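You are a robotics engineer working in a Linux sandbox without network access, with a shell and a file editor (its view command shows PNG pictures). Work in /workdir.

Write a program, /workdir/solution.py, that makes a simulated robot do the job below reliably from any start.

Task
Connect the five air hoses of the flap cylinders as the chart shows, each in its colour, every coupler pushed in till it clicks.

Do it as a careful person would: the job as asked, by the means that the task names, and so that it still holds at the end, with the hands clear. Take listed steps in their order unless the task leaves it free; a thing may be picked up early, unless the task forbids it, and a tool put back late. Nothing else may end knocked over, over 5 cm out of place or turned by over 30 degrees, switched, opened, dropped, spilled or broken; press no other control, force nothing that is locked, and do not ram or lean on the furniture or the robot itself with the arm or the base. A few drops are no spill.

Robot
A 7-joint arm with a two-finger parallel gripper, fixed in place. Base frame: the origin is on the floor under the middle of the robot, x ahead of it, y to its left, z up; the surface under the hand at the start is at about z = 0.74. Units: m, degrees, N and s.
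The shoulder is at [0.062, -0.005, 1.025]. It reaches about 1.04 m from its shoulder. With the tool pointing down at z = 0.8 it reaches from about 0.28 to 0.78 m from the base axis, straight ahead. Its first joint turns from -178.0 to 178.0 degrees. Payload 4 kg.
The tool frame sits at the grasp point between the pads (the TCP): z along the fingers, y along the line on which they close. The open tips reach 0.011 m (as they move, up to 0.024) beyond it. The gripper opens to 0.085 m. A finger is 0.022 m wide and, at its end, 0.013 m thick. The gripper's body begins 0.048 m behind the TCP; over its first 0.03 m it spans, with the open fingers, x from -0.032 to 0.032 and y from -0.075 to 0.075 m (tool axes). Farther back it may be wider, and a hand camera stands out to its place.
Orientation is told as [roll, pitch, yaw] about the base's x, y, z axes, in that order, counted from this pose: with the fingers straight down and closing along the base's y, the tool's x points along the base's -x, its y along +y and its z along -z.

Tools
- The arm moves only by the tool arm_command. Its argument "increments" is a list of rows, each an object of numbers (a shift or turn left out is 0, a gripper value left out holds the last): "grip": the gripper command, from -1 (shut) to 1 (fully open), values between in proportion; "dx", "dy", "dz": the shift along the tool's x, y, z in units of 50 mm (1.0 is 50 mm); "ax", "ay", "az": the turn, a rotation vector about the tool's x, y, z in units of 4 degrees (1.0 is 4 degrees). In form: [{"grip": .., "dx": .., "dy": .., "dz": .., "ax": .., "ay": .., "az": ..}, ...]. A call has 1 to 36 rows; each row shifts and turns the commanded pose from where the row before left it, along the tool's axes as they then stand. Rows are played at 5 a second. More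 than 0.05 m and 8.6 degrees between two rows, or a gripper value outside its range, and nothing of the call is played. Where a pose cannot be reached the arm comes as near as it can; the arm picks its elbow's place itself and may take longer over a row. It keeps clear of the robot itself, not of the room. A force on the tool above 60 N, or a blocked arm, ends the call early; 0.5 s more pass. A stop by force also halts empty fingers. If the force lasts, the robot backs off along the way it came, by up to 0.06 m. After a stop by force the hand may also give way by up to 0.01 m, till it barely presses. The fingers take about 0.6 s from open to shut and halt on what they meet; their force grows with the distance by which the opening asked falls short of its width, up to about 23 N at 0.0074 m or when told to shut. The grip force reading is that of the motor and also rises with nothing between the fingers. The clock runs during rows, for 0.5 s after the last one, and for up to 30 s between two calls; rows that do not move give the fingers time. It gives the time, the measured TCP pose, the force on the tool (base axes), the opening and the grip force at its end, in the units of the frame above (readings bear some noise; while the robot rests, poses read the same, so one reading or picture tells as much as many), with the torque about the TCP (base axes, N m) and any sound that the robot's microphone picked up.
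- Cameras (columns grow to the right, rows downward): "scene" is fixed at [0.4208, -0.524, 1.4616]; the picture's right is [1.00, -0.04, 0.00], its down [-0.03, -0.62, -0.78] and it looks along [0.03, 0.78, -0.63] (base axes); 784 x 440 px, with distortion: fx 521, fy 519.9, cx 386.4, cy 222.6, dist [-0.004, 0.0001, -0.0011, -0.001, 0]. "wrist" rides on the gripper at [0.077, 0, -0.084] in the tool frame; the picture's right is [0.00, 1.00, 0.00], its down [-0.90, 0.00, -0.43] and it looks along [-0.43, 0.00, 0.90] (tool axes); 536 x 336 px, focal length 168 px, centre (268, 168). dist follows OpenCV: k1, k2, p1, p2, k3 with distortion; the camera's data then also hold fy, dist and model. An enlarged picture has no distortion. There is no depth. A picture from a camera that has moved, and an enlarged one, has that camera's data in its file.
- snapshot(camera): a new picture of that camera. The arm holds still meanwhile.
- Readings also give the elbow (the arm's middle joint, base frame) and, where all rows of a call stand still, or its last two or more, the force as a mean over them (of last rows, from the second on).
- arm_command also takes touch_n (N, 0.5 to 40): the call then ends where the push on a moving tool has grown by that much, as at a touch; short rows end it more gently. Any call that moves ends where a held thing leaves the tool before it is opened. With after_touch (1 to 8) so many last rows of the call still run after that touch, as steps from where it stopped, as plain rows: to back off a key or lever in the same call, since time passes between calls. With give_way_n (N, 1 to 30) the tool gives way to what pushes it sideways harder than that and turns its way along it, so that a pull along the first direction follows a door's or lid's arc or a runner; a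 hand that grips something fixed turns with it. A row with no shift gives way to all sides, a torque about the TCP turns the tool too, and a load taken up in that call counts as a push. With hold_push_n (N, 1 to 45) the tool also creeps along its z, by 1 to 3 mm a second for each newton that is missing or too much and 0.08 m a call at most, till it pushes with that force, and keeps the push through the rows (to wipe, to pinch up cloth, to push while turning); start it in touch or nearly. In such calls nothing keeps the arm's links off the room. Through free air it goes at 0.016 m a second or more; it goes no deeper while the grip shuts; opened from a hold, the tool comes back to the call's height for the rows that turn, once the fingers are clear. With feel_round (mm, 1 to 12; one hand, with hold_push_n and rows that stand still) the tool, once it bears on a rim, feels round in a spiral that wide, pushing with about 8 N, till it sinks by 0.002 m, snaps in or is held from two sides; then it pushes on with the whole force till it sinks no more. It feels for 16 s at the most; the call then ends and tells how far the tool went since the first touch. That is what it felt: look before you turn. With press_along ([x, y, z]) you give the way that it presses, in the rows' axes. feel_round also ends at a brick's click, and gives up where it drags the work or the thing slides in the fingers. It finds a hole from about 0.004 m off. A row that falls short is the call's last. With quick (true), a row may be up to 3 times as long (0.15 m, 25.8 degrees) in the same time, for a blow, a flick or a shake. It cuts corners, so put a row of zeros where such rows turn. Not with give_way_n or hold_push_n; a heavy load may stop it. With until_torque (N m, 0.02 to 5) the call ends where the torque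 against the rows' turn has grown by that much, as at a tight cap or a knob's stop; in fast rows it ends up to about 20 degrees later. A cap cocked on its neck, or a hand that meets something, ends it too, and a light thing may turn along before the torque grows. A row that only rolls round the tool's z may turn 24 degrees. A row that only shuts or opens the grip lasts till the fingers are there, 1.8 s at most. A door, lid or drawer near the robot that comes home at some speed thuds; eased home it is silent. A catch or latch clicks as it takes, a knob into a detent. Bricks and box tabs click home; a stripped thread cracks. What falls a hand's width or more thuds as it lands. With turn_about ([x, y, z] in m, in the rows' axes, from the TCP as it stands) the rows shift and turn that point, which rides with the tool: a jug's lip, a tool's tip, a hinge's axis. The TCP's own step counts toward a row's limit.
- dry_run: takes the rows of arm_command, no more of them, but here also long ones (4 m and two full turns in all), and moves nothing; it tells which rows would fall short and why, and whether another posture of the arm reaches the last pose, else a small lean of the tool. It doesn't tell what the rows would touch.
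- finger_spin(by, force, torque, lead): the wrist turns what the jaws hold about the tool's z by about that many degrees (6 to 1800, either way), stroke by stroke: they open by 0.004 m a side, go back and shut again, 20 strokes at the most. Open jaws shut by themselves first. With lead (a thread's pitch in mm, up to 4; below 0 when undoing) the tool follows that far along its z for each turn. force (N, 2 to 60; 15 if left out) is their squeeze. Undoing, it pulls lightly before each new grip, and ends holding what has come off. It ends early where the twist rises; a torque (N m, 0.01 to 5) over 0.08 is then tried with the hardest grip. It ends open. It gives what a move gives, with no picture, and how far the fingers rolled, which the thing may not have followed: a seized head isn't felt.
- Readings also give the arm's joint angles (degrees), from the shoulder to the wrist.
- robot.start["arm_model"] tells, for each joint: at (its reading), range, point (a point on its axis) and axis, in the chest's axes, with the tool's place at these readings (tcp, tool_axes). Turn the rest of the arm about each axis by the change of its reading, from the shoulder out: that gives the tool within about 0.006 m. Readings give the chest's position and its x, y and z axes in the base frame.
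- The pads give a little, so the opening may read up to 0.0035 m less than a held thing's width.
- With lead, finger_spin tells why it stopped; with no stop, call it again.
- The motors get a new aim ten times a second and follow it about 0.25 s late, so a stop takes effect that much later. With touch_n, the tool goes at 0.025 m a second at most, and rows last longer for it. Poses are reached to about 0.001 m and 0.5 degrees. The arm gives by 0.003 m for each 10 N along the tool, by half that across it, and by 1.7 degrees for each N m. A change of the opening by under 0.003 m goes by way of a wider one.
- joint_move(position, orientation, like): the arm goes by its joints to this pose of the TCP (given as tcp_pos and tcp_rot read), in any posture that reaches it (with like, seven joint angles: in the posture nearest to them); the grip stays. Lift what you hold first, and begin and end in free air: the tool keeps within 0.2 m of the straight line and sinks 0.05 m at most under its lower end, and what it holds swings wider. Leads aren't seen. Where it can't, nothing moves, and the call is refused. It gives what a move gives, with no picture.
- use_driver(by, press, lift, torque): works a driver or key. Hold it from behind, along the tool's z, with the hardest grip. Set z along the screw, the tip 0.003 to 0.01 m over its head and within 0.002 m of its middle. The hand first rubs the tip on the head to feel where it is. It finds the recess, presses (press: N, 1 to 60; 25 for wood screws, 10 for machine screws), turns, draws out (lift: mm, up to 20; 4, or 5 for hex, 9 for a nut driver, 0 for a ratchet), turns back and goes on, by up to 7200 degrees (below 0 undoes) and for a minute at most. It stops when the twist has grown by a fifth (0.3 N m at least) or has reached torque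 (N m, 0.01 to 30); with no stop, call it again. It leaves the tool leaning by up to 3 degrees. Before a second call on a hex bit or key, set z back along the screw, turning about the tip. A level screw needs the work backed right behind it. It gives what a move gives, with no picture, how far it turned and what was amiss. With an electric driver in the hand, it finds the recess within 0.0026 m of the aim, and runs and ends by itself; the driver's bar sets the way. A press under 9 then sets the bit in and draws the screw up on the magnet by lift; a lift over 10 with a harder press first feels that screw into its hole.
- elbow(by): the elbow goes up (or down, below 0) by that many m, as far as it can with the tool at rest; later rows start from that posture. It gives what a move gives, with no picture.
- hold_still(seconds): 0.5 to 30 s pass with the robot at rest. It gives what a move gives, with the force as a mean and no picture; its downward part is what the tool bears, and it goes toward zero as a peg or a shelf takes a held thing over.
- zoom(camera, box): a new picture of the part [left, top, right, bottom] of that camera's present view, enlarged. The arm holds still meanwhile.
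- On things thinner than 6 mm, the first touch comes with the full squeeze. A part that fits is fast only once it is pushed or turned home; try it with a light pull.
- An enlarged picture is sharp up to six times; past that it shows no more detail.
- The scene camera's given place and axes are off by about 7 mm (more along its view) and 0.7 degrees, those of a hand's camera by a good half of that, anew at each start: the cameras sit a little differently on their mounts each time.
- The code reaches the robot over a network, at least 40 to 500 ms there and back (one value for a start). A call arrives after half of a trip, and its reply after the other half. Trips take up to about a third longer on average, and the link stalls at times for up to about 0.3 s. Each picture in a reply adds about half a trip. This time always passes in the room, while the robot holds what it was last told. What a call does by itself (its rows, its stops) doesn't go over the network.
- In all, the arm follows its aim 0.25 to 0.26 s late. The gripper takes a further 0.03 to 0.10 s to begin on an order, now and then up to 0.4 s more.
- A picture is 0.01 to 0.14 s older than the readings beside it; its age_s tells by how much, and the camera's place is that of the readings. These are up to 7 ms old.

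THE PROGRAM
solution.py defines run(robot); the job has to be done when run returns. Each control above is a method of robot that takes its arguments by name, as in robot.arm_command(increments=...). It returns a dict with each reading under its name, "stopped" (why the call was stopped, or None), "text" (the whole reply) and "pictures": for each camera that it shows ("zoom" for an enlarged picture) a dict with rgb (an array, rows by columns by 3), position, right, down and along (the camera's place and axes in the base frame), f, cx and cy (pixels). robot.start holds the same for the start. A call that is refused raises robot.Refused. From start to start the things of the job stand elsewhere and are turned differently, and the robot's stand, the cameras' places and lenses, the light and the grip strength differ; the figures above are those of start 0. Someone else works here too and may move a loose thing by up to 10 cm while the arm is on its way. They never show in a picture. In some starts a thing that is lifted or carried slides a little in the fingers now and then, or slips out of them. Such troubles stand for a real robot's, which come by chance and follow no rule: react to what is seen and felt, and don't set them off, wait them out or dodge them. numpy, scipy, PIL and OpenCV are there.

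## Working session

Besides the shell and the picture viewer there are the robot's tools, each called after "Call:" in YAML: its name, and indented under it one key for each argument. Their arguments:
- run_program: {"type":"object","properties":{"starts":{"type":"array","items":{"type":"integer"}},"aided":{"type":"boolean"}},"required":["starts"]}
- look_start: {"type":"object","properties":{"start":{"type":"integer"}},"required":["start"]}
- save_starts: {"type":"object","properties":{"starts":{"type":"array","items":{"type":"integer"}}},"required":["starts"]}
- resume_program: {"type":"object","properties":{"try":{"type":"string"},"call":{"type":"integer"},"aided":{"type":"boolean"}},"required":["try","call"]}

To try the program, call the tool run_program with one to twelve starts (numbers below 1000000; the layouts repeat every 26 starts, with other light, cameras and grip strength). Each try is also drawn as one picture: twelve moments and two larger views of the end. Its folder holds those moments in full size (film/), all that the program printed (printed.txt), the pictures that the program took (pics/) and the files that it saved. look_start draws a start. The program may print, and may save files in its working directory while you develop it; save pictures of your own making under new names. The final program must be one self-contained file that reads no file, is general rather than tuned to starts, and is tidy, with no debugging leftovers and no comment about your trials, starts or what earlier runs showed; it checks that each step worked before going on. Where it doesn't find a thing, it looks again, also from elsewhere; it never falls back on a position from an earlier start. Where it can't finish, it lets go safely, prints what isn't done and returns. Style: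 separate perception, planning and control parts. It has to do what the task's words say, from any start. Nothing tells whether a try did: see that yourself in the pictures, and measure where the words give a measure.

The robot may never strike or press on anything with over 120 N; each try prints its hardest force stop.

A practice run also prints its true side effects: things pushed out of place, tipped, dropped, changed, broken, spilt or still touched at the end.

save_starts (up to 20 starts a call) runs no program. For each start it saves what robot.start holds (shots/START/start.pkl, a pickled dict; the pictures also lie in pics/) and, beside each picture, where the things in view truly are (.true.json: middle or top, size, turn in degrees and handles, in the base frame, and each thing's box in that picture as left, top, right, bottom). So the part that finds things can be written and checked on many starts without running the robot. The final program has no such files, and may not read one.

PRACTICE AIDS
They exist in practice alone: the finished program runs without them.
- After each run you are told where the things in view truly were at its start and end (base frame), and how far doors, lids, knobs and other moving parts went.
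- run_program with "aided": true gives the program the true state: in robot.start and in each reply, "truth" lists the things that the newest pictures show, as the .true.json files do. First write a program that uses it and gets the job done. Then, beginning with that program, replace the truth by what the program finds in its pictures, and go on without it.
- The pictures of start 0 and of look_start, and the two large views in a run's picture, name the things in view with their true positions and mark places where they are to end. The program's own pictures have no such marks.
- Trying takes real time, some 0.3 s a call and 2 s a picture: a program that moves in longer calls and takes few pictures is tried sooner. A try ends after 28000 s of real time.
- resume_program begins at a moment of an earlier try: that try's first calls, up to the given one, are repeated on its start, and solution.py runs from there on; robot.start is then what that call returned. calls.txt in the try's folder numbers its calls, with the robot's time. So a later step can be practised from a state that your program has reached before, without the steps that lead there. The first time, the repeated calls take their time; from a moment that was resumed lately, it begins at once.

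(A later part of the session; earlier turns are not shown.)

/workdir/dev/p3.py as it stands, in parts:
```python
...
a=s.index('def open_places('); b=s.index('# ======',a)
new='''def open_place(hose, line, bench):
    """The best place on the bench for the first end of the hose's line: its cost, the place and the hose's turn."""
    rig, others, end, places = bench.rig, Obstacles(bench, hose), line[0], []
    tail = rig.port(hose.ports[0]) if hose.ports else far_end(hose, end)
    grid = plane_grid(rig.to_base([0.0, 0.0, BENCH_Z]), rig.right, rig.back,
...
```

Call:
run_program:
  starts: [300,301,302,303,304,305,306,307,308,309,310,311]

```text
start 300: the program ran to its end; ended at 723 s after 311 calls; force stops 0; side effects: none; picture: runs/034_start300/film.png
truly, at the start (base frame, m): air hose middle [0.262, 0.376, 0.744]; hose coupler middle [0.119, 0.501, 0.747], turned 53.0 degrees; hose coupler middle [0.398, 0.245, 0.747], turned -135.0 degrees; air hose middle [0.307, 0.412, 0.744]; hose coupler middle [0.171, 0.544, 0.747], turned 41.0 degrees; hose coupler middle [0.438, 0.274, 0.747], turned -139.0 degrees; air hose middle [0.383, 0.402, 0.744]; hose coupler middle [0.232, 0.516, 0.747], turned 54.0 degrees; hose coupler middle [0.529, 0.281, 0.747], turned -130.0 degrees; air hose middle [0.654, 0.095, 0.746]; hose coupler middle [0.509, 0.215, 0.747], turned 43.0 degrees; hose coupler middle [0.817, -0.001, 0.747], turned -82.0 degrees; air hose middle [0.714, 0.052, 0.744]; hose coupler middle [0.597, 0.201, 0.747], turned 39.0 degrees; hose coupler middle [0.818, -0.106, 0.747], turned -145.0 degrees
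truly, at the end (base frame, m): air hose middle [0.544, 0.452, 0.894]; hose coupler middle [0.519, 0.541, 0.802], turned 98.0 degrees; hose coupler middle [0.569, 0.357, 0.801], turned -87.0 degrees; air hose middle [0.493, 0.44, 0.899]; hose coupler middle [0.438, 0.488, 0.801], turned -17.0 degrees; hose coupler middle [0.538, 0.388, 0.801], turned -175.0 degrees; air hose middle [0.434, 0.497, 0.889]; hose coupler middle [0.353, 0.573, 0.801], turned -12.0 degrees; hose coupler middle [0.507, 0.419, 0.801], turned -136.0 degrees; air hose middle [0.669, 0.27, 0.901]; hose coupler middle [0.631, 0.295, 0.801], turned 43.0 degrees; hose coupler middle [0.7, 0.226, 0.801], turned -89.0 degrees; air hose middle [0.692, 0.234, 0.877]; hose coupler middle [0.6, 0.325, 0.801], turned 54.0 degrees; hose coupler middle [0.784, 0.142, 0.801], turned -108.0 degrees
found the rig from 30 sightings of its ports
the chart shows: red hose from IN to AIR; yellow hose from C to right ROD; yellow hose from left ROD to A; blue hose from D to right REAR; blue hose from left REAR to B
a red coupler clicked into IN
a red coupler clicked into AIR
a blue coupler clicked into left REAR
a blue coupler clicked into B
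a yellow coupler clicked into left ROD
a yellow coupler clicked into A
a blue coupler clicked into right REAR
a blue coupler clicked into D
a yellow coupler clicked into right ROD
a yellow coupler clicked into C
done: all five hoses are connected

start 301: the program ran to its end; ended at 988 s after 390 calls; force stops 0; side effects: none; picture: runs/034_start301/film.png
truly, at the start (base frame, m): air hose middle [0.242, 0.405, 0.744]; hose coupler middle [0.104, 0.536, 0.747], turned 51.0 degrees; hose coupler middle [0.373, 0.268, 0.747], turned -137.0 degrees; air hose middle [0.226, 0.482, 0.744]; hose coupler middle [0.083, 0.606, 0.747], turned 55.0 degrees; hose coupler middle [0.363, 0.351, 0.747], turned -136.0 degrees; air hose middle [0.318, 0.471, 0.744]; hose coupler middle [0.195, 0.615, 0.747], turned 41.0 degrees; hose coupler middle [0.434, 0.321, 0.747], turned -142.0 degrees; air hose middle [0.672, 0.242, 0.775]; hose coupler middle [0.493, 0.243, 0.749], turned -94.0 degrees; hose coupler middle [0.832, 0.317, 0.749], turned 119.0 degrees; air hose middle [0.64, 0.085, 0.747]; hose coupler middle [0.507, 0.22, 0.747], turned -129.0 degrees; hose coupler middle [0.765, -0.058, 0.747], turned 36.0 degrees
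truly, at the end (base frame, m): air hose middle [0.508, 0.487, 0.893]; hose coupler middle [0.484, 0.576, 0.801], turned 86.0 degrees; hose coupler middle [0.534, 0.392, 0.801], turned -84.0 degrees; air hose middle [0.456, 0.474, 0.899]; hose coupler middle [0.403, 0.523, 0.801], turned -15.0 degrees; hose coupler middle [0.502, 0.423, 0.801], turned 178.0 degrees; air hose middle [0.398, 0.532, 0.889]; hose coupler middle [0.318, 0.608, 0.801], turned -13.0 degrees; hose coupler middle [0.471, 0.454, 0.801], turned -153.0 degrees; air hose middle [0.629, 0.287, 0.901]; hose coupler middle [0.596, 0.33, 0.801], turned -66.0 degrees; hose coupler middle [0.665, 0.261, 0.801], turned 136.0 degrees; air hose middle [0.661, 0.271, 0.875]; hose coupler middle [0.565, 0.361, 0.801], turned -49.0 degrees; hose coupler middle [0.749, 0.177, 0.801], turned 33.0 degrees
found the rig from 30 sightings of its ports
the chart shows: red hose from IN to AIR; yellow hose from left ROD to A; yellow hose from C to right ROD; blue hose from left REAR to B; blue hose from D to right REAR
a red coupler clicked into IN
a red coupler clicked into AIR
a blue coupler clicked into left REAR
a blue coupler clicked into B
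a yellow coupler clicked into left ROD
a yellow coupler clicked into A
a yellow coupler clicked into right ROD
a yellow coupler clicked into C
laid a blue hose out anew
laid a blue hose out anew
a blue coupler clicked into right REAR
there is no room for the fingers
there is no room for the fingers
laid a blue hose out anew
a blue coupler clicked into D
done: all five hoses are connected

start 302: the program ran to its end; ended at 826 s after 353 calls; force stops 0; side effects: none; picture: runs/034_start302/film.png
truly, at the start (base frame, m): air hose middle [0.337, 0.196, 0.744]; hose coupler middle [0.193, 0.319, 0.747], turned 53.0 degrees; hose coupler middle [0.474, 0.065, 0.747], turned -134.0 degrees; air hose middle [0.327, 0.406, 0.744]; hose coupler middle [0.186, 0.533, 0.747], turned 54.0 degrees; hose coupler middle [0.462, 0.273, 0.747], turned -137.0 degrees; air hose middle [0.34, 0.269, 0.744]; hose coupler middle [0.2, 0.396, 0.747], turned 48.0 degrees; hose coupler middle [0.474, 0.134, 0.747], turned -135.0 degrees; air hose middle [0.706, -0.019, 0.744]; hose coupler middle [0.572, 0.114, 0.747], turned -121.0 degrees; hose coupler middle [0.82, -0.17, 0.747], turned -151.0 degrees; air hose middle [0.731, -0.072, 0.746]; hose coupler middle [0.563, 0.016, 0.747], turned 59.0 degrees; hose coupler middle [0.901, -0.156, 0.747], turned -109.0 degrees
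truly, at the end (base frame, m): air hose middle [0.579, 0.345, 0.893]; hose coupler middle [0.555, 0.435, 0.801], turned 101.0 degrees; hose coupler middle [0.605, 0.251, 0.801], turned -74.0 degrees; air hose middle [0.522, 0.335, 0.899]; hose coupler middle [0.473, 0.382, 0.801], turned 81.0 degrees; hose coupler middle [0.573, 0.282, 0.801], turned -129.0 degrees; air hose middle [0.47, 0.392, 0.889]; hose coupler middle [0.389, 0.467, 0.801], turned -5.0 degrees; hose coupler middle [0.542, 0.313, 0.801], turned -150.0 degrees; air hose middle [0.704, 0.165, 0.901]; hose coupler middle [0.666, 0.189, 0.801], turned 42.0 degrees; hose coupler middle [0.736, 0.12, 0.801], turned -97.0 degrees; air hose middle [0.728, 0.129, 0.877]; hose coupler middle [0.636, 0.219, 0.801], turned 49.0 degrees; hose coupler middle [0.82, 0.036, 0.801], turned -109.0 degrees
found the rig from 31 sightings of its ports
the chart shows: red hose from IN to AIR; yellow hose from left ROD to A; yellow hose from C to right ROD; blue hose from left REAR to B; blue hose from D to right REAR
a red coupler clicked into IN
a red coupler clicked into AIR
a yellow coupler clicked into left ROD
a yellow coupler clicked into A
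a blue coupler clicked into B
a blue coupler clicked into left REAR
a blue coupler clicked into right REAR
a blue coupler clicked into D
laid a yellow hose out anew
laid a yellow hose out anew
a yellow coupler clicked into right ROD
a yellow coupler clicked into C
done: all five hoses are connected

start 303: the program ran to its end; ended at 877 s after 358 calls; force stops 0; side effects: none; picture: runs/034_start303/film.png
truly, at the start (base frame, m): air hose middle [0.243, 0.225, 0.744]; hose coupler middle [0.101, 0.349, 0.747], turned 53.0 degrees; hose coupler middle [0.379, 0.092, 0.747], turned -135.0 degrees; air hose middle [0.419, 0.264, 0.744]; hose coupler middle [0.283, 0.396, 0.747], turned 89.0 degrees; hose coupler middle [0.549, 0.126, 0.747], turned -152.0 degrees; air hose middle [0.302, 0.336, 0.744]; hose coupler middle [0.19, 0.489, 0.747], turned 42.0 degrees; hose coupler middle [0.408, 0.179, 0.747], turned -152.0 degrees; air hose middle [0.638, 0.02, 0.744]; hose coupler middle [0.489, 0.137, 0.747], turned 141.0 degrees; hose coupler middle [0.786, -0.1, 0.747], turned -134.0 degrees; air hose middle [0.62, -0.035, 0.744]; hose coupler middle [0.466, 0.075, 0.747], turned 51.0 degrees; hose coupler middle [0.784, -0.131, 0.747], turned -114.0 degrees
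truly, at the end (base frame, m): air hose middle [0.544, 0.31, 0.893]; hose coupler middle [0.519, 0.399, 0.801], turned 85.0 degrees; hose coupler middle [0.569, 0.216, 0.801], turned -84.0 degrees; air hose middle [0.489, 0.296, 0.899]; hose coupler middle [0.439, 0.347, 0.801], turned 42.0 degrees; hose coupler middle [0.538, 0.247, 0.801], turned -175.0 degrees; air hose middle [0.432, 0.36, 0.888]; hose coupler middle [0.353, 0.431, 0.801], turned 93.0 degrees; hose coupler middle [0.507, 0.278, 0.801], turned -114.0 degrees; air hose middle [0.673, 0.124, 0.902]; hose coupler middle [0.632, 0.154, 0.801], turned 11.0 degrees; hose coupler middle [0.7, 0.084, 0.801], turned -124.0 degrees; air hose middle [0.692, 0.094, 0.876]; hose coupler middle [0.6, 0.184, 0.801], turned 86.0 degrees; hose coupler middle [0.785, 0.0, 0.801], turned -110.0 degrees
found the rig from 31 sightings of its ports
the chart shows: red hose from IN to AIR; yellow hose from C to right ROD; yellow hose from left ROD to A; blue hose from D to right REAR; blue hose from left REAR to B
a red coupler clicked into IN
a red coupler clicked into AIR
a yellow coupler clicked into A
a yellow coupler clicked into left ROD
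laid a blue hose out anew
the coupler didn't go into left REAR
a blue coupler clicked into left REAR
a blue coupler clicked into B
a blue coupler clicked into D
a blue coupler clicked into right REAR
a yellow coupler clicked into right ROD
a yellow coupler clicked into C
done: all five hoses are connected

start 304: the program ran to its end; ended at 789 s after 334 calls; force stops 0; side effects: none; picture: runs/034_start304/film.png
truly, at the start (base frame, m): air hose middle [0.266, 0.453, 0.746]; hose coupler middle [0.137, 0.586, 0.747], turned -126.0 degrees; hose coupler middle [0.349, 0.286, 0.747], turned -49.0 degrees; air hose middle [0.331, 0.392, 0.745]; hose coupler middle [0.221, 0.546, 0.748], turned -37.0 degrees; hose coupler middle [0.433, 0.232, 0.747], turned -149.0 degrees; air hose middle [0.31, 0.575, 0.744]; hose coupler middle [0.185, 0.717, 0.747], turned 42.0 degrees; hose coupler middle [0.428, 0.427, 0.747], turned -141.0 degrees; air hose middle [0.569, 0.178, 0.744]; hose coupler middle [0.422, 0.298, 0.747], turned 46.0 degrees; hose coupler middle [0.719, 0.063, 0.747], turned -130.0 degrees; air hose middle [0.599, 0.142, 0.746]; hose coupler middle [0.505, 0.307, 0.748], turned 26.0 degrees; hose coupler middle [0.692, -0.024, 0.748], turned -147.0 degrees
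truly, at the end (base frame, m): air hose middle [0.547, 0.525, 0.894]; hose coupler middle [0.52, 0.611, 0.802], turned 64.0 degrees; hose coupler middle [0.569, 0.428, 0.801], turned -84.0 degrees; air hose middle [0.487, 0.504, 0.899]; hose coupler middle [0.439, 0.559, 0.801], turned 19.0 degrees; hose coupler middle [0.538, 0.458, 0.801], turned 123.0 degrees; air hose middle [0.436, 0.569, 0.889]; hose coupler middle [0.354, 0.643, 0.801], turned 2.0 degrees; hose coupler middle [0.507, 0.49, 0.801], turned -154.0 degrees; air hose middle [0.658, 0.329, 0.901]; hose coupler middle [0.631, 0.365, 0.801], turned 149.0 degrees; hose coupler middle [0.7, 0.297, 0.801], turned -114.0 degrees; air hose middle [0.695, 0.307, 0.874]; hose coupler middle [0.601, 0.397, 0.801], turned -171.0 degrees; hose coupler middle [0.784, 0.213, 0.801], turned 139.0 degrees
found the rig from 29 sightings of its ports
the chart shows: red hose from IN to AIR; yellow hose from left ROD to A; yellow hose from C to right ROD; blue hose from left REAR to B; blue hose from D to right REAR
a red coupler clicked into IN
laid a red hose out anew
a red coupler clicked into AIR
a yellow coupler clicked into left ROD
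a yellow coupler clicked into A
a blue coupler clicked into left REAR
a blue coupler clicked into B
a yellow coupler clicked into right ROD
a yellow coupler clicked into C
a blue coupler clicked into right REAR
a blue coupler clicked into D
done: all five hoses are connected

start 305: the program ran to its end; ended at 880 s after 349 calls; force stops 0; side effects: none; picture: runs/034_start305/film.png
truly, at the start (base frame, m): air hose middle [0.134, 0.487, 0.744]; hose coupler middle [0.019, 0.637, 0.747], turned 57.0 degrees; hose coupler middle [0.229, 0.324, 0.747], turned -159.0 degrees; air hose middle [0.207, 0.425, 0.746]; hose coupler middle [0.053, 0.535, 0.747], turned -120.0 degrees; hose coupler middle [0.35, 0.3, 0.747], turned 45.0 degrees; air hose middle [0.263, 0.484, 0.744]; hose coupler middle [0.129, 0.618, 0.747], turned 46.0 degrees; hose coupler middle [0.391, 0.344, 0.747], turned -138.0 degrees; air hose middle [0.603, 0.127, 0.744]; hose coupler middle [0.476, 0.268, 0.747], turned 48.0 degrees; hose coupler middle [0.722, -0.021, 0.747], turned -143.0 degrees; air hose middle [0.536, 0.058, 0.744]; hose coupler middle [0.373, 0.155, 0.747], turned 60.0 degrees; hose coupler middle [0.694, -0.047, 0.747], turned -123.0 degrees
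truly, at the end (base frame, m): air hose middle [0.437, 0.487, 0.893]; hose coupler middle [0.413, 0.576, 0.801], turned 86.0 degrees; hose coupler middle [0.463, 0.392, 0.801], turned -98.0 degrees; air hose middle [0.384, 0.475, 0.899]; hose coupler middle [0.333, 0.524, 0.801], turned 164.0 degrees; hose coupler middle [0.432, 0.424, 0.801], turned 10.0 degrees; air hose middle [0.327, 0.533, 0.889]; hose coupler middle [0.248, 0.608, 0.801], turned -14.0 degrees; hose coupler middle [0.401, 0.455, 0.801], turned -106.0 degrees; air hose middle [0.563, 0.305, 0.901]; hose coupler middle [0.525, 0.33, 0.801], turned 57.0 degrees; hose coupler middle [0.594, 0.262, 0.801], turned -98.0 degrees; air hose middle [0.583, 0.27, 0.877]; hose coupler middle [0.494, 0.361, 0.801], turned 88.0 degrees; hose coupler middle [0.678, 0.177, 0.801], turned -77.0 degrees
found the rig from 29 sightings of its ports
the chart shows: red hose from IN to AIR; yellow hose from left ROD to A; yellow hose from C to right ROD; blue hose from left REAR to B; blue hose from D to right REAR
a red coupler clicked into IN
a red coupler clicked into AIR
a blue coupler clicked into left REAR
a blue coupler clicked into B
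there is no room for the fingers
laid a yellow hose out anew
a yellow coupler clicked into left ROD
a yellow coupler clicked into A
a blue coupler clicked into right REAR
a blue coupler clicked into D
a yellow coupler clicked into right ROD
a yellow coupler clicked into C
done: all five hoses are connected

start 306: the program ran to its end; ended at 863 s after 378 calls; force stops 0; side effects: none; picture: runs/034_start306/film.png
truly, at the start (base frame, m): air hose middle [0.406, 0.298, 0.744]; hose coupler middle [0.257, 0.416, 0.747], turned 51.0 degrees; hose coupler middle [0.553, 0.179, 0.747], turned -125.0 degrees; air hose middle [0.287, 0.302, 0.744]; hose coupler middle [0.157, 0.44, 0.747], turned 50.0 degrees; hose coupler middle [0.41, 0.157, 0.747], turned -142.0 degrees; air hose middle [0.342, 0.405, 0.745]; hose coupler middle [0.191, 0.519, 0.747], turned -138.0 degrees; hose coupler middle [0.502, 0.302, 0.753], turned 73.0 degrees; air hose middle [0.629, 0.088, 0.745]; hose coupler middle [0.469, 0.187, 0.747], turned 40.0 degrees; hose coupler middle [0.803, 0.014, 0.753], turned 108.0 degrees; air hose middle [0.673, -0.033, 0.744]; hose coupler middle [0.534, 0.095, 0.747], turned 47.0 degrees; hose coupler middle [0.81, -0.165, 0.747], turned -129.0 degrees
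truly, at the end (base frame, m): air hose middle [0.546, 0.381, 0.893]; hose coupler middle [0.52, 0.47, 0.801], turned 92.0 degrees; hose coupler middle [0.569, 0.286, 0.801], turned -102.0 degrees; air hose middle [0.488, 0.373, 0.899]; hose coupler middle [0.438, 0.417, 0.801], turned 83.0 degrees; hose coupler middle [0.538, 0.318, 0.801], turned -111.0 degrees; air hose middle [0.436, 0.427, 0.889]; hose coupler middle [0.354, 0.502, 0.801], turned -8.0 degrees; hose coupler middle [0.507, 0.348, 0.801], turned -160.0 degrees; air hose middle [0.664, 0.194, 0.902]; hose coupler middle [0.631, 0.224, 0.801], turned 66.0 degrees; hose coupler middle [0.7, 0.156, 0.801], turned -94.0 degrees; air hose middle [0.696, 0.169, 0.876]; hose coupler middle [0.6, 0.255, 0.801], turned 97.0 degrees; hose coupler middle [0.785, 0.071, 0.801], turned -110.0 degrees
found the rig from 30 sightings of its ports
the chart shows: red hose from IN to AIR; yellow hose from C to right ROD; yellow hose from left ROD to A; blue hose from D to right REAR; blue hose from left REAR to B
a red coupler clicked into IN
a red coupler clicked into AIR
a yellow coupler clicked into left ROD
laid a yellow hose out anew
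a yellow coupler clicked into A
a blue coupler clicked into B
a blue coupler clicked into left REAR
the coupler didn't go into D
a yellow coupler clicked into right ROD
a yellow coupler clicked into C
a blue coupler clicked into right REAR
a blue coupler clicked into D
done: all five hoses are connected

start 307: the program ran to its end; ended at 813 s after 310 calls; force stops 0; side effects: none; picture: runs/034_start307/film.png
truly, at the start (base frame, m): air hose middle [0.217, 0.352, 0.744]; hose coupler middle [0.072, 0.475, 0.747], turned 54.0 degrees; hose coupler middle [0.355, 0.222, 0.747], turned -134.0 degrees; air hose middle [0.397, 0.312, 0.746]; hose coupler middle [0.235, 0.408, 0.747], turned -30.0 degrees; hose coupler middle [0.539, 0.189, 0.747], turned 47.0 degrees; air hose middle [0.334, 0.341, 0.745]; hose coupler middle [0.206, 0.481, 0.748], turned -114.0 degrees; hose coupler middle [0.448, 0.189, 0.748], turned 12.0 degrees; air hose middle [0.569, 0.061, 0.744]; hose coupler middle [0.425, 0.184, 0.747], turned 62.0 degrees; hose coupler middle [0.708, -0.069, 0.747], turned -137.0 degrees; air hose middle [0.718, -0.034, 0.744]; hose coupler middle [0.604, 0.117, 0.747], turned 40.0 degrees; hose coupler middle [0.825, -0.19, 0.747], turned -144.0 degrees
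truly, at the end (base frame, m): air hose middle [0.546, 0.382, 0.893]; hose coupler middle [0.52, 0.47, 0.801], turned 86.0 degrees; hose coupler middle [0.569, 0.286, 0.801], turned -83.0 degrees; air hose middle [0.494, 0.37, 0.899]; hose coupler middle [0.438, 0.417, 0.801], turned 6.0 degrees; hose coupler middle [0.538, 0.317, 0.801], turned -157.0 degrees; air hose middle [0.435, 0.427, 0.889]; hose coupler middle [0.354, 0.502, 0.801], turned -21.0 degrees; hose coupler middle [0.507, 0.348, 0.801], turned -152.0 degrees; air hose middle [0.662, 0.191, 0.901]; hose coupler middle [0.631, 0.224, 0.801], turned 89.0 degrees; hose coupler middle [0.7, 0.155, 0.801], turned -109.0 degrees; air hose middle [0.697, 0.168, 0.877]; hose coupler middle [0.601, 0.255, 0.801], turned 57.0 degrees; hose coupler middle [0.784, 0.071, 0.801], turned -105.0 degrees
found the rig from 28 sightings of its ports
the chart shows: red hose from IN to AIR; yellow hose from C to right ROD; yellow hose from left ROD to A; blue hose from D to right REAR; blue hose from left REAR to B
a red coupler clicked into IN
a red coupler clicked into AIR
a blue coupler clicked into left REAR
a blue coupler clicked into B
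a yellow coupler clicked into left ROD
a yellow coupler clicked into A
a yellow coupler clicked into right ROD
a yellow coupler clicked into C
a blue coupler clicked into right REAR
a blue coupler clicked into D
done: all five hoses are connected

start 308: the program ran to its end; ended at 814 s after 315 calls; force stops 0; side effects: none; picture: runs/034_start308/film.png
truly, at the start (base frame, m): air hose middle [0.266, 0.364, 0.744]; hose coupler middle [0.144, 0.509, 0.747], turned 44.0 degrees; hose coupler middle [0.381, 0.213, 0.747], turned -143.0 degrees; air hose middle [0.301, 0.428, 0.744]; hose coupler middle [0.168, 0.563, 0.747], turned 39.0 degrees; hose coupler middle [0.427, 0.287, 0.747], turned -141.0 degrees; air hose middle [0.384, 0.411, 0.744]; hose coupler middle [0.237, 0.53, 0.747], turned 52.0 degrees; hose coupler middle [0.525, 0.285, 0.747], turned -132.0 degrees; air hose middle [0.674, 0.057, 0.744]; hose coupler middle [0.546, 0.197, 0.747], turned 37.0 degrees; hose coupler middle [0.795, -0.089, 0.747], turned -143.0 degrees; air hose middle [0.603, 0.1, 0.744]; hose coupler middle [0.481, 0.245, 0.747], turned 41.0 degrees; hose coupler middle [0.719, -0.05, 0.747], turned -143.0 degrees
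truly, at the end (base frame, m): air hose middle [0.542, 0.45, 0.894]; hose coupler middle [0.519, 0.54, 0.801], turned 103.0 degrees; hose coupler middle [0.569, 0.357, 0.801], turned -92.0 degrees; air hose middle [0.491, 0.439, 0.899]; hose coupler middle [0.438, 0.488, 0.801], turned -16.0 degrees; hose coupler middle [0.538, 0.388, 0.801], turned -172.0 degrees; air hose middle [0.434, 0.497, 0.889]; hose coupler middle [0.354, 0.573, 0.801], turned 8.0 degrees; hose coupler middle [0.507, 0.419, 0.801], turned -149.0 degrees; air hose middle [0.668, 0.269, 0.901]; hose coupler middle [0.631, 0.295, 0.801], turned 86.0 degrees; hose coupler middle [0.7, 0.226, 0.801], turned -85.0 degrees; air hose middle [0.689, 0.234, 0.877]; hose coupler middle [0.6, 0.326, 0.801], turned 73.0 degrees; hose coupler middle [0.784, 0.142, 0.801], turned -106.0 degrees
found the rig from 29 sightings of its ports
the chart shows: red hose from IN to AIR; yellow hose from C to right ROD; yellow hose from left ROD to A; blue hose from D to right REAR; blue hose from left REAR to B
a red coupler clicked into IN
a red coupler clicked into AIR
a blue coupler clicked into left REAR
a blue coupler clicked into B
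a yellow coupler clicked into left ROD
a yellow coupler clicked into A
a blue coupler clicked into right REAR
a blue coupler clicked into D
a yellow coupler clicked into right ROD
a yellow coupler clicked into C
done: all five hoses are connected

start 309: the program ran to its end; ended at 789 s after 322 calls; force stops 0; side effects: none; picture: runs/034_start309/film.png
truly, at the start (base frame, m): air hose middle [0.297, 0.547, 0.772]; hose coupler middle [0.13, 0.629, 0.747], turned -121.0 degrees; hose coupler middle [0.474, 0.502, 0.771], turned 93.0 degrees; air hose middle [0.323, 0.315, 0.744]; hose coupler middle [0.205, 0.463, 0.747], turned 34.0 degrees; hose coupler middle [0.449, 0.173, 0.747], turned -135.0 degrees; air hose middle [0.39, 0.385, 0.744]; hose coupler middle [0.26, 0.523, 0.747], turned 52.0 degrees; hose coupler middle [0.515, 0.242, 0.747], turned -144.0 degrees; air hose middle [0.623, 0.091, 0.744]; hose coupler middle [0.484, 0.221, 0.747], turned 53.0 degrees; hose coupler middle [0.755, -0.044, 0.747], turned -138.0 degrees; air hose middle [0.785, 0.019, 0.744]; hose coupler middle [0.653, 0.155, 0.747], turned 45.0 degrees; hose coupler middle [0.911, -0.123, 0.747], turned -138.0 degrees
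truly, at the end (base frame, m): air hose middle [0.579, 0.41, 0.893]; hose coupler middle [0.555, 0.505, 0.801], turned -81.0 degrees; hose coupler middle [0.605, 0.322, 0.801], turned 74.0 degrees; air hose middle [0.522, 0.406, 0.899]; hose coupler middle [0.473, 0.452, 0.801], turned 105.0 degrees; hose coupler middle [0.574, 0.353, 0.801], turned -123.0 degrees; air hose middle [0.47, 0.463, 0.889]; hose coupler middle [0.389, 0.537, 0.801], turned 3.0 degrees; hose coupler middle [0.542, 0.384, 0.801], turned -145.0 degrees; air hose middle [0.698, 0.228, 0.902]; hose coupler middle [0.667, 0.259, 0.801], turned 76.0 degrees; hose coupler middle [0.735, 0.191, 0.801], turned -105.0 degrees; air hose middle [0.732, 0.204, 0.877]; hose coupler middle [0.636, 0.291, 0.801], turned 55.0 degrees; hose coupler middle [0.82, 0.106, 0.801], turned -120.0 degrees
found the rig from 29 sightings of its ports
the chart shows: red hose from IN to AIR; yellow hose from left ROD to A; yellow hose from C to right ROD; blue hose from left REAR to B; blue hose from D to right REAR
laid a red hose out anew
a red coupler clicked into IN
a red coupler clicked into AIR
a yellow coupler clicked into left ROD
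a yellow coupler clicked into A
a blue coupler clicked into B
a blue coupler clicked into left REAR
a yellow coupler clicked into right ROD
a yellow coupler clicked into C
a blue coupler clicked into right REAR
a blue coupler clicked into D
done: all five hoses are connected

start 310: the program ran to its end; ended at 910 s after 377 calls; force stops 0; side effects: none; picture: runs/034_start310/film.png
truly, at the start (base frame, m): air hose middle [0.144, 0.348, 0.744]; hose coupler middle [-0.012, 0.456, 0.747], turned 59.0 degrees; hose coupler middle [0.294, 0.232, 0.747], turned -128.0 degrees; air hose middle [0.231, 0.434, 0.744]; hose coupler middle [0.124, 0.591, 0.747], turned 63.0 degrees; hose coupler middle [0.33, 0.273, 0.747], turned -153.0 degrees; air hose middle [0.268, 0.348, 0.744]; hose coupler middle [0.164, 0.506, 0.747], turned 36.0 degrees; hose coupler middle [0.365, 0.185, 0.747], turned -149.0 degrees; air hose middle [0.655, -0.12, 0.743]; hose coupler middle [0.545, -0.25, 0.688], turned 42.0 degrees; hose coupler middle [0.801, -0.004, 0.748], turned 78.0 degrees; air hose middle [0.578, -0.005, 0.749]; hose coupler middle [0.441, 0.126, 0.747], turned -131.0 degrees; hose coupler middle [0.719, -0.131, 0.747], turned 50.0 degrees; hose chart middle [0.681, 0.488, 0.873], turned -52.0 degrees
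truly, at the end (base frame, m): air hose middle [0.476, 0.382, 0.893]; hose coupler middle [0.449, 0.47, 0.801], turned 66.0 degrees; hose coupler middle [0.499, 0.286, 0.801], turned -89.0 degrees; air hose middle [0.42, 0.368, 0.899]; hose coupler middle [0.368, 0.417, 0.801], turned 39.0 degrees; hose coupler middle [0.467, 0.317, 0.801], turned 174.0 degrees; air hose middle [0.363, 0.433, 0.889]; hose coupler middle [0.283, 0.502, 0.801], turned 88.0 degrees; hose coupler middle [0.436, 0.349, 0.801], turned -104.0 degrees; air hose middle [0.601, 0.193, 0.902]; hose coupler middle [0.561, 0.224, 0.802], turned 22.0 degrees; hose coupler middle [0.629, 0.156, 0.8], turned -153.0 degrees; air hose middle [0.638, 0.176, 0.851]; hose coupler middle [0.53, 0.255, 0.801], turned -95.0 degrees; hose coupler middle [0.714, 0.071, 0.801], turned -53.0 degrees
found the rig from 32 sightings of its ports
the chart shows: red hose from IN to AIR; yellow hose from C to right ROD; yellow hose from left ROD to A; blue hose from D to right REAR; blue hose from left REAR to B
a red coupler clicked into IN
a red coupler clicked into AIR
a yellow coupler clicked into A
a yellow coupler clicked into left ROD
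the coupler didn't go into B
laid a blue hose out anew
a blue coupler clicked into left REAR
a blue coupler clicked into B
laid a blue hose out anew
a yellow coupler clicked into C
a yellow coupler clicked into right ROD
a blue coupler clicked into D
a blue coupler clicked into right REAR
done: all five hoses are connected

start 311: the program ran to its end; ended at 877 s after 374 calls; force stops 0; side effects: none; picture: runs/034_start311/film.png
truly, at the start (base frame, m): air hose middle [0.224, 0.278, 0.744]; hose coupler middle [0.085, 0.407, 0.747], turned 42.0 degrees; hose coupler middle [0.377, 0.167, 0.747], turned -118.0 degrees; air hose middle [0.237, 0.337, 0.744]; hose coupler middle [0.103, 0.471, 0.747], turned 53.0 degrees; hose coupler middle [0.365, 0.197, 0.747], turned -141.0 degrees; air hose middle [0.33, 0.323, 0.744]; hose coupler middle [0.187, 0.447, 0.747], turned 50.0 degrees; hose coupler middle [0.467, 0.193, 0.747], turned -133.0 degrees; air hose middle [0.42, 0.033, 0.744]; hose coupler middle [0.283, 0.164, 0.747], turned 48.0 degrees; hose coupler middle [0.55, -0.105, 0.747], turned -139.0 degrees; air hose middle [0.693, -0.001, 0.744]; hose coupler middle [0.55, 0.123, 0.747], turned 50.0 degrees; hose coupler middle [0.83, -0.132, 0.747], turned -134.0 degrees
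truly, at the end (base frame, m): air hose middle [0.474, 0.381, 0.894]; hose coupler middle [0.449, 0.47, 0.802], turned 85.0 degrees; hose coupler middle [0.499, 0.286, 0.801], turned -86.0 degrees; air hose middle [0.416, 0.371, 0.899]; hose coupler middle [0.367, 0.417, 0.801], turned 92.0 degrees; hose coupler middle [0.467, 0.317, 0.801], turned -114.0 degrees; air hose middle [0.36, 0.429, 0.889]; hose coupler middle [0.283, 0.502, 0.801], turned 92.0 degrees; hose coupler middle [0.436, 0.349, 0.801], turned -107.0 degrees; air hose middle [0.592, 0.194, 0.901]; hose coupler middle [0.561, 0.224, 0.801], turned 96.0 degrees; hose coupler middle [0.629, 0.156, 0.801], turned -104.0 degrees; air hose middle [0.628, 0.169, 0.877]; hose coupler middle [0.53, 0.255, 0.801], turned 40.0 degrees; hose coupler middle [0.714, 0.071, 0.801], turned -98.0 degrees
found the rig from 31 sightings of its ports
the chart shows: red hose from IN to AIR; yellow hose from left ROD to A; yellow hose from C to right ROD; blue hose from left REAR to B; blue hose from D to right REAR
laid a red hose out anew
laid a red hose out anew
a red coupler clicked into IN
a red coupler clicked into AIR
a yellow coupler clicked into A
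a yellow coupler clicked into left ROD
a blue coupler clicked into B
a blue coupler clicked into left REAR
a yellow coupler clicked into right ROD
a yellow coupler clicked into C
a blue coupler clicked into right REAR
laid a blue hose out anew
a blue coupler clicked into D
done: all five hoses are connected
```

View /workdir/runs/034_start310/film.png

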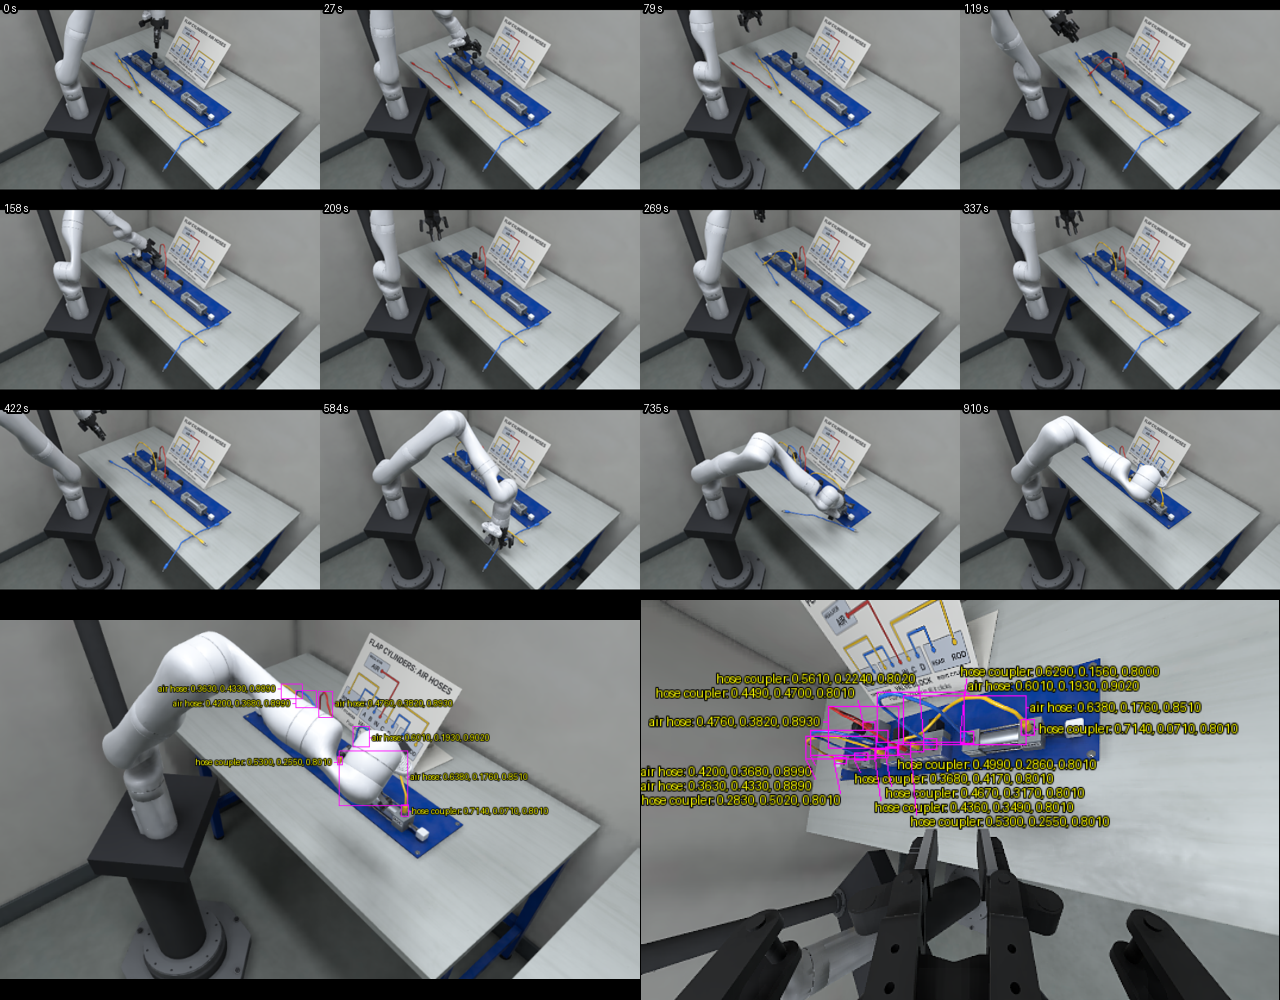

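```bash
cd /workdir && ls runs/034_start310 runs/034_start310/film && tail -5 runs/034_start310/calls.txt
```

```text
runs/034_start310:
calls.txt
film
film.png
pics
printed.txt
solution.py

runs/034_start310/film:
00_0s.png
01_27s.png
02_79s.png
03_119s.png
04_158s.png
05_209s.png
06_269s.png
07_337s.png
08_422s.png
09_584s.png
10_735s.png
11_910s.png
373 902.1 s zoom
374 906.0 s joint_move
375 906.2 s zoom
376 909.9 s joint_move
377 910.1 s zoom
```

```bash
cd /workdir && ls runs/034_start310/pics | tail -8 && python3 -c "
from PIL import Image
import glob
fs=sorted(glob.glob('runs/034_start310/pics/*zoom*.png'))[-6:]
if not fs: fs=sorted(glob.glob('runs/034_start310/pics/*.png'))[-6:]
ims=[Image.open(f).convert('RGB') for f in fs]
w,h=ims[0].size
print(w,h)
m=Image.new('RGB',(w*3,h*2))
for i,im in enumerate(ims): m.paste(im.resize((w,h)),((i%3)*w,(i//3)*h))
m.save('dev/a.png')
"
```

```text
418_zoom.json
418_zoom.png
420_zoom.json
420_zoom.png
422_zoom.json
422_zoom.png
424_zoom.json
424_zoom.png
536 336
```

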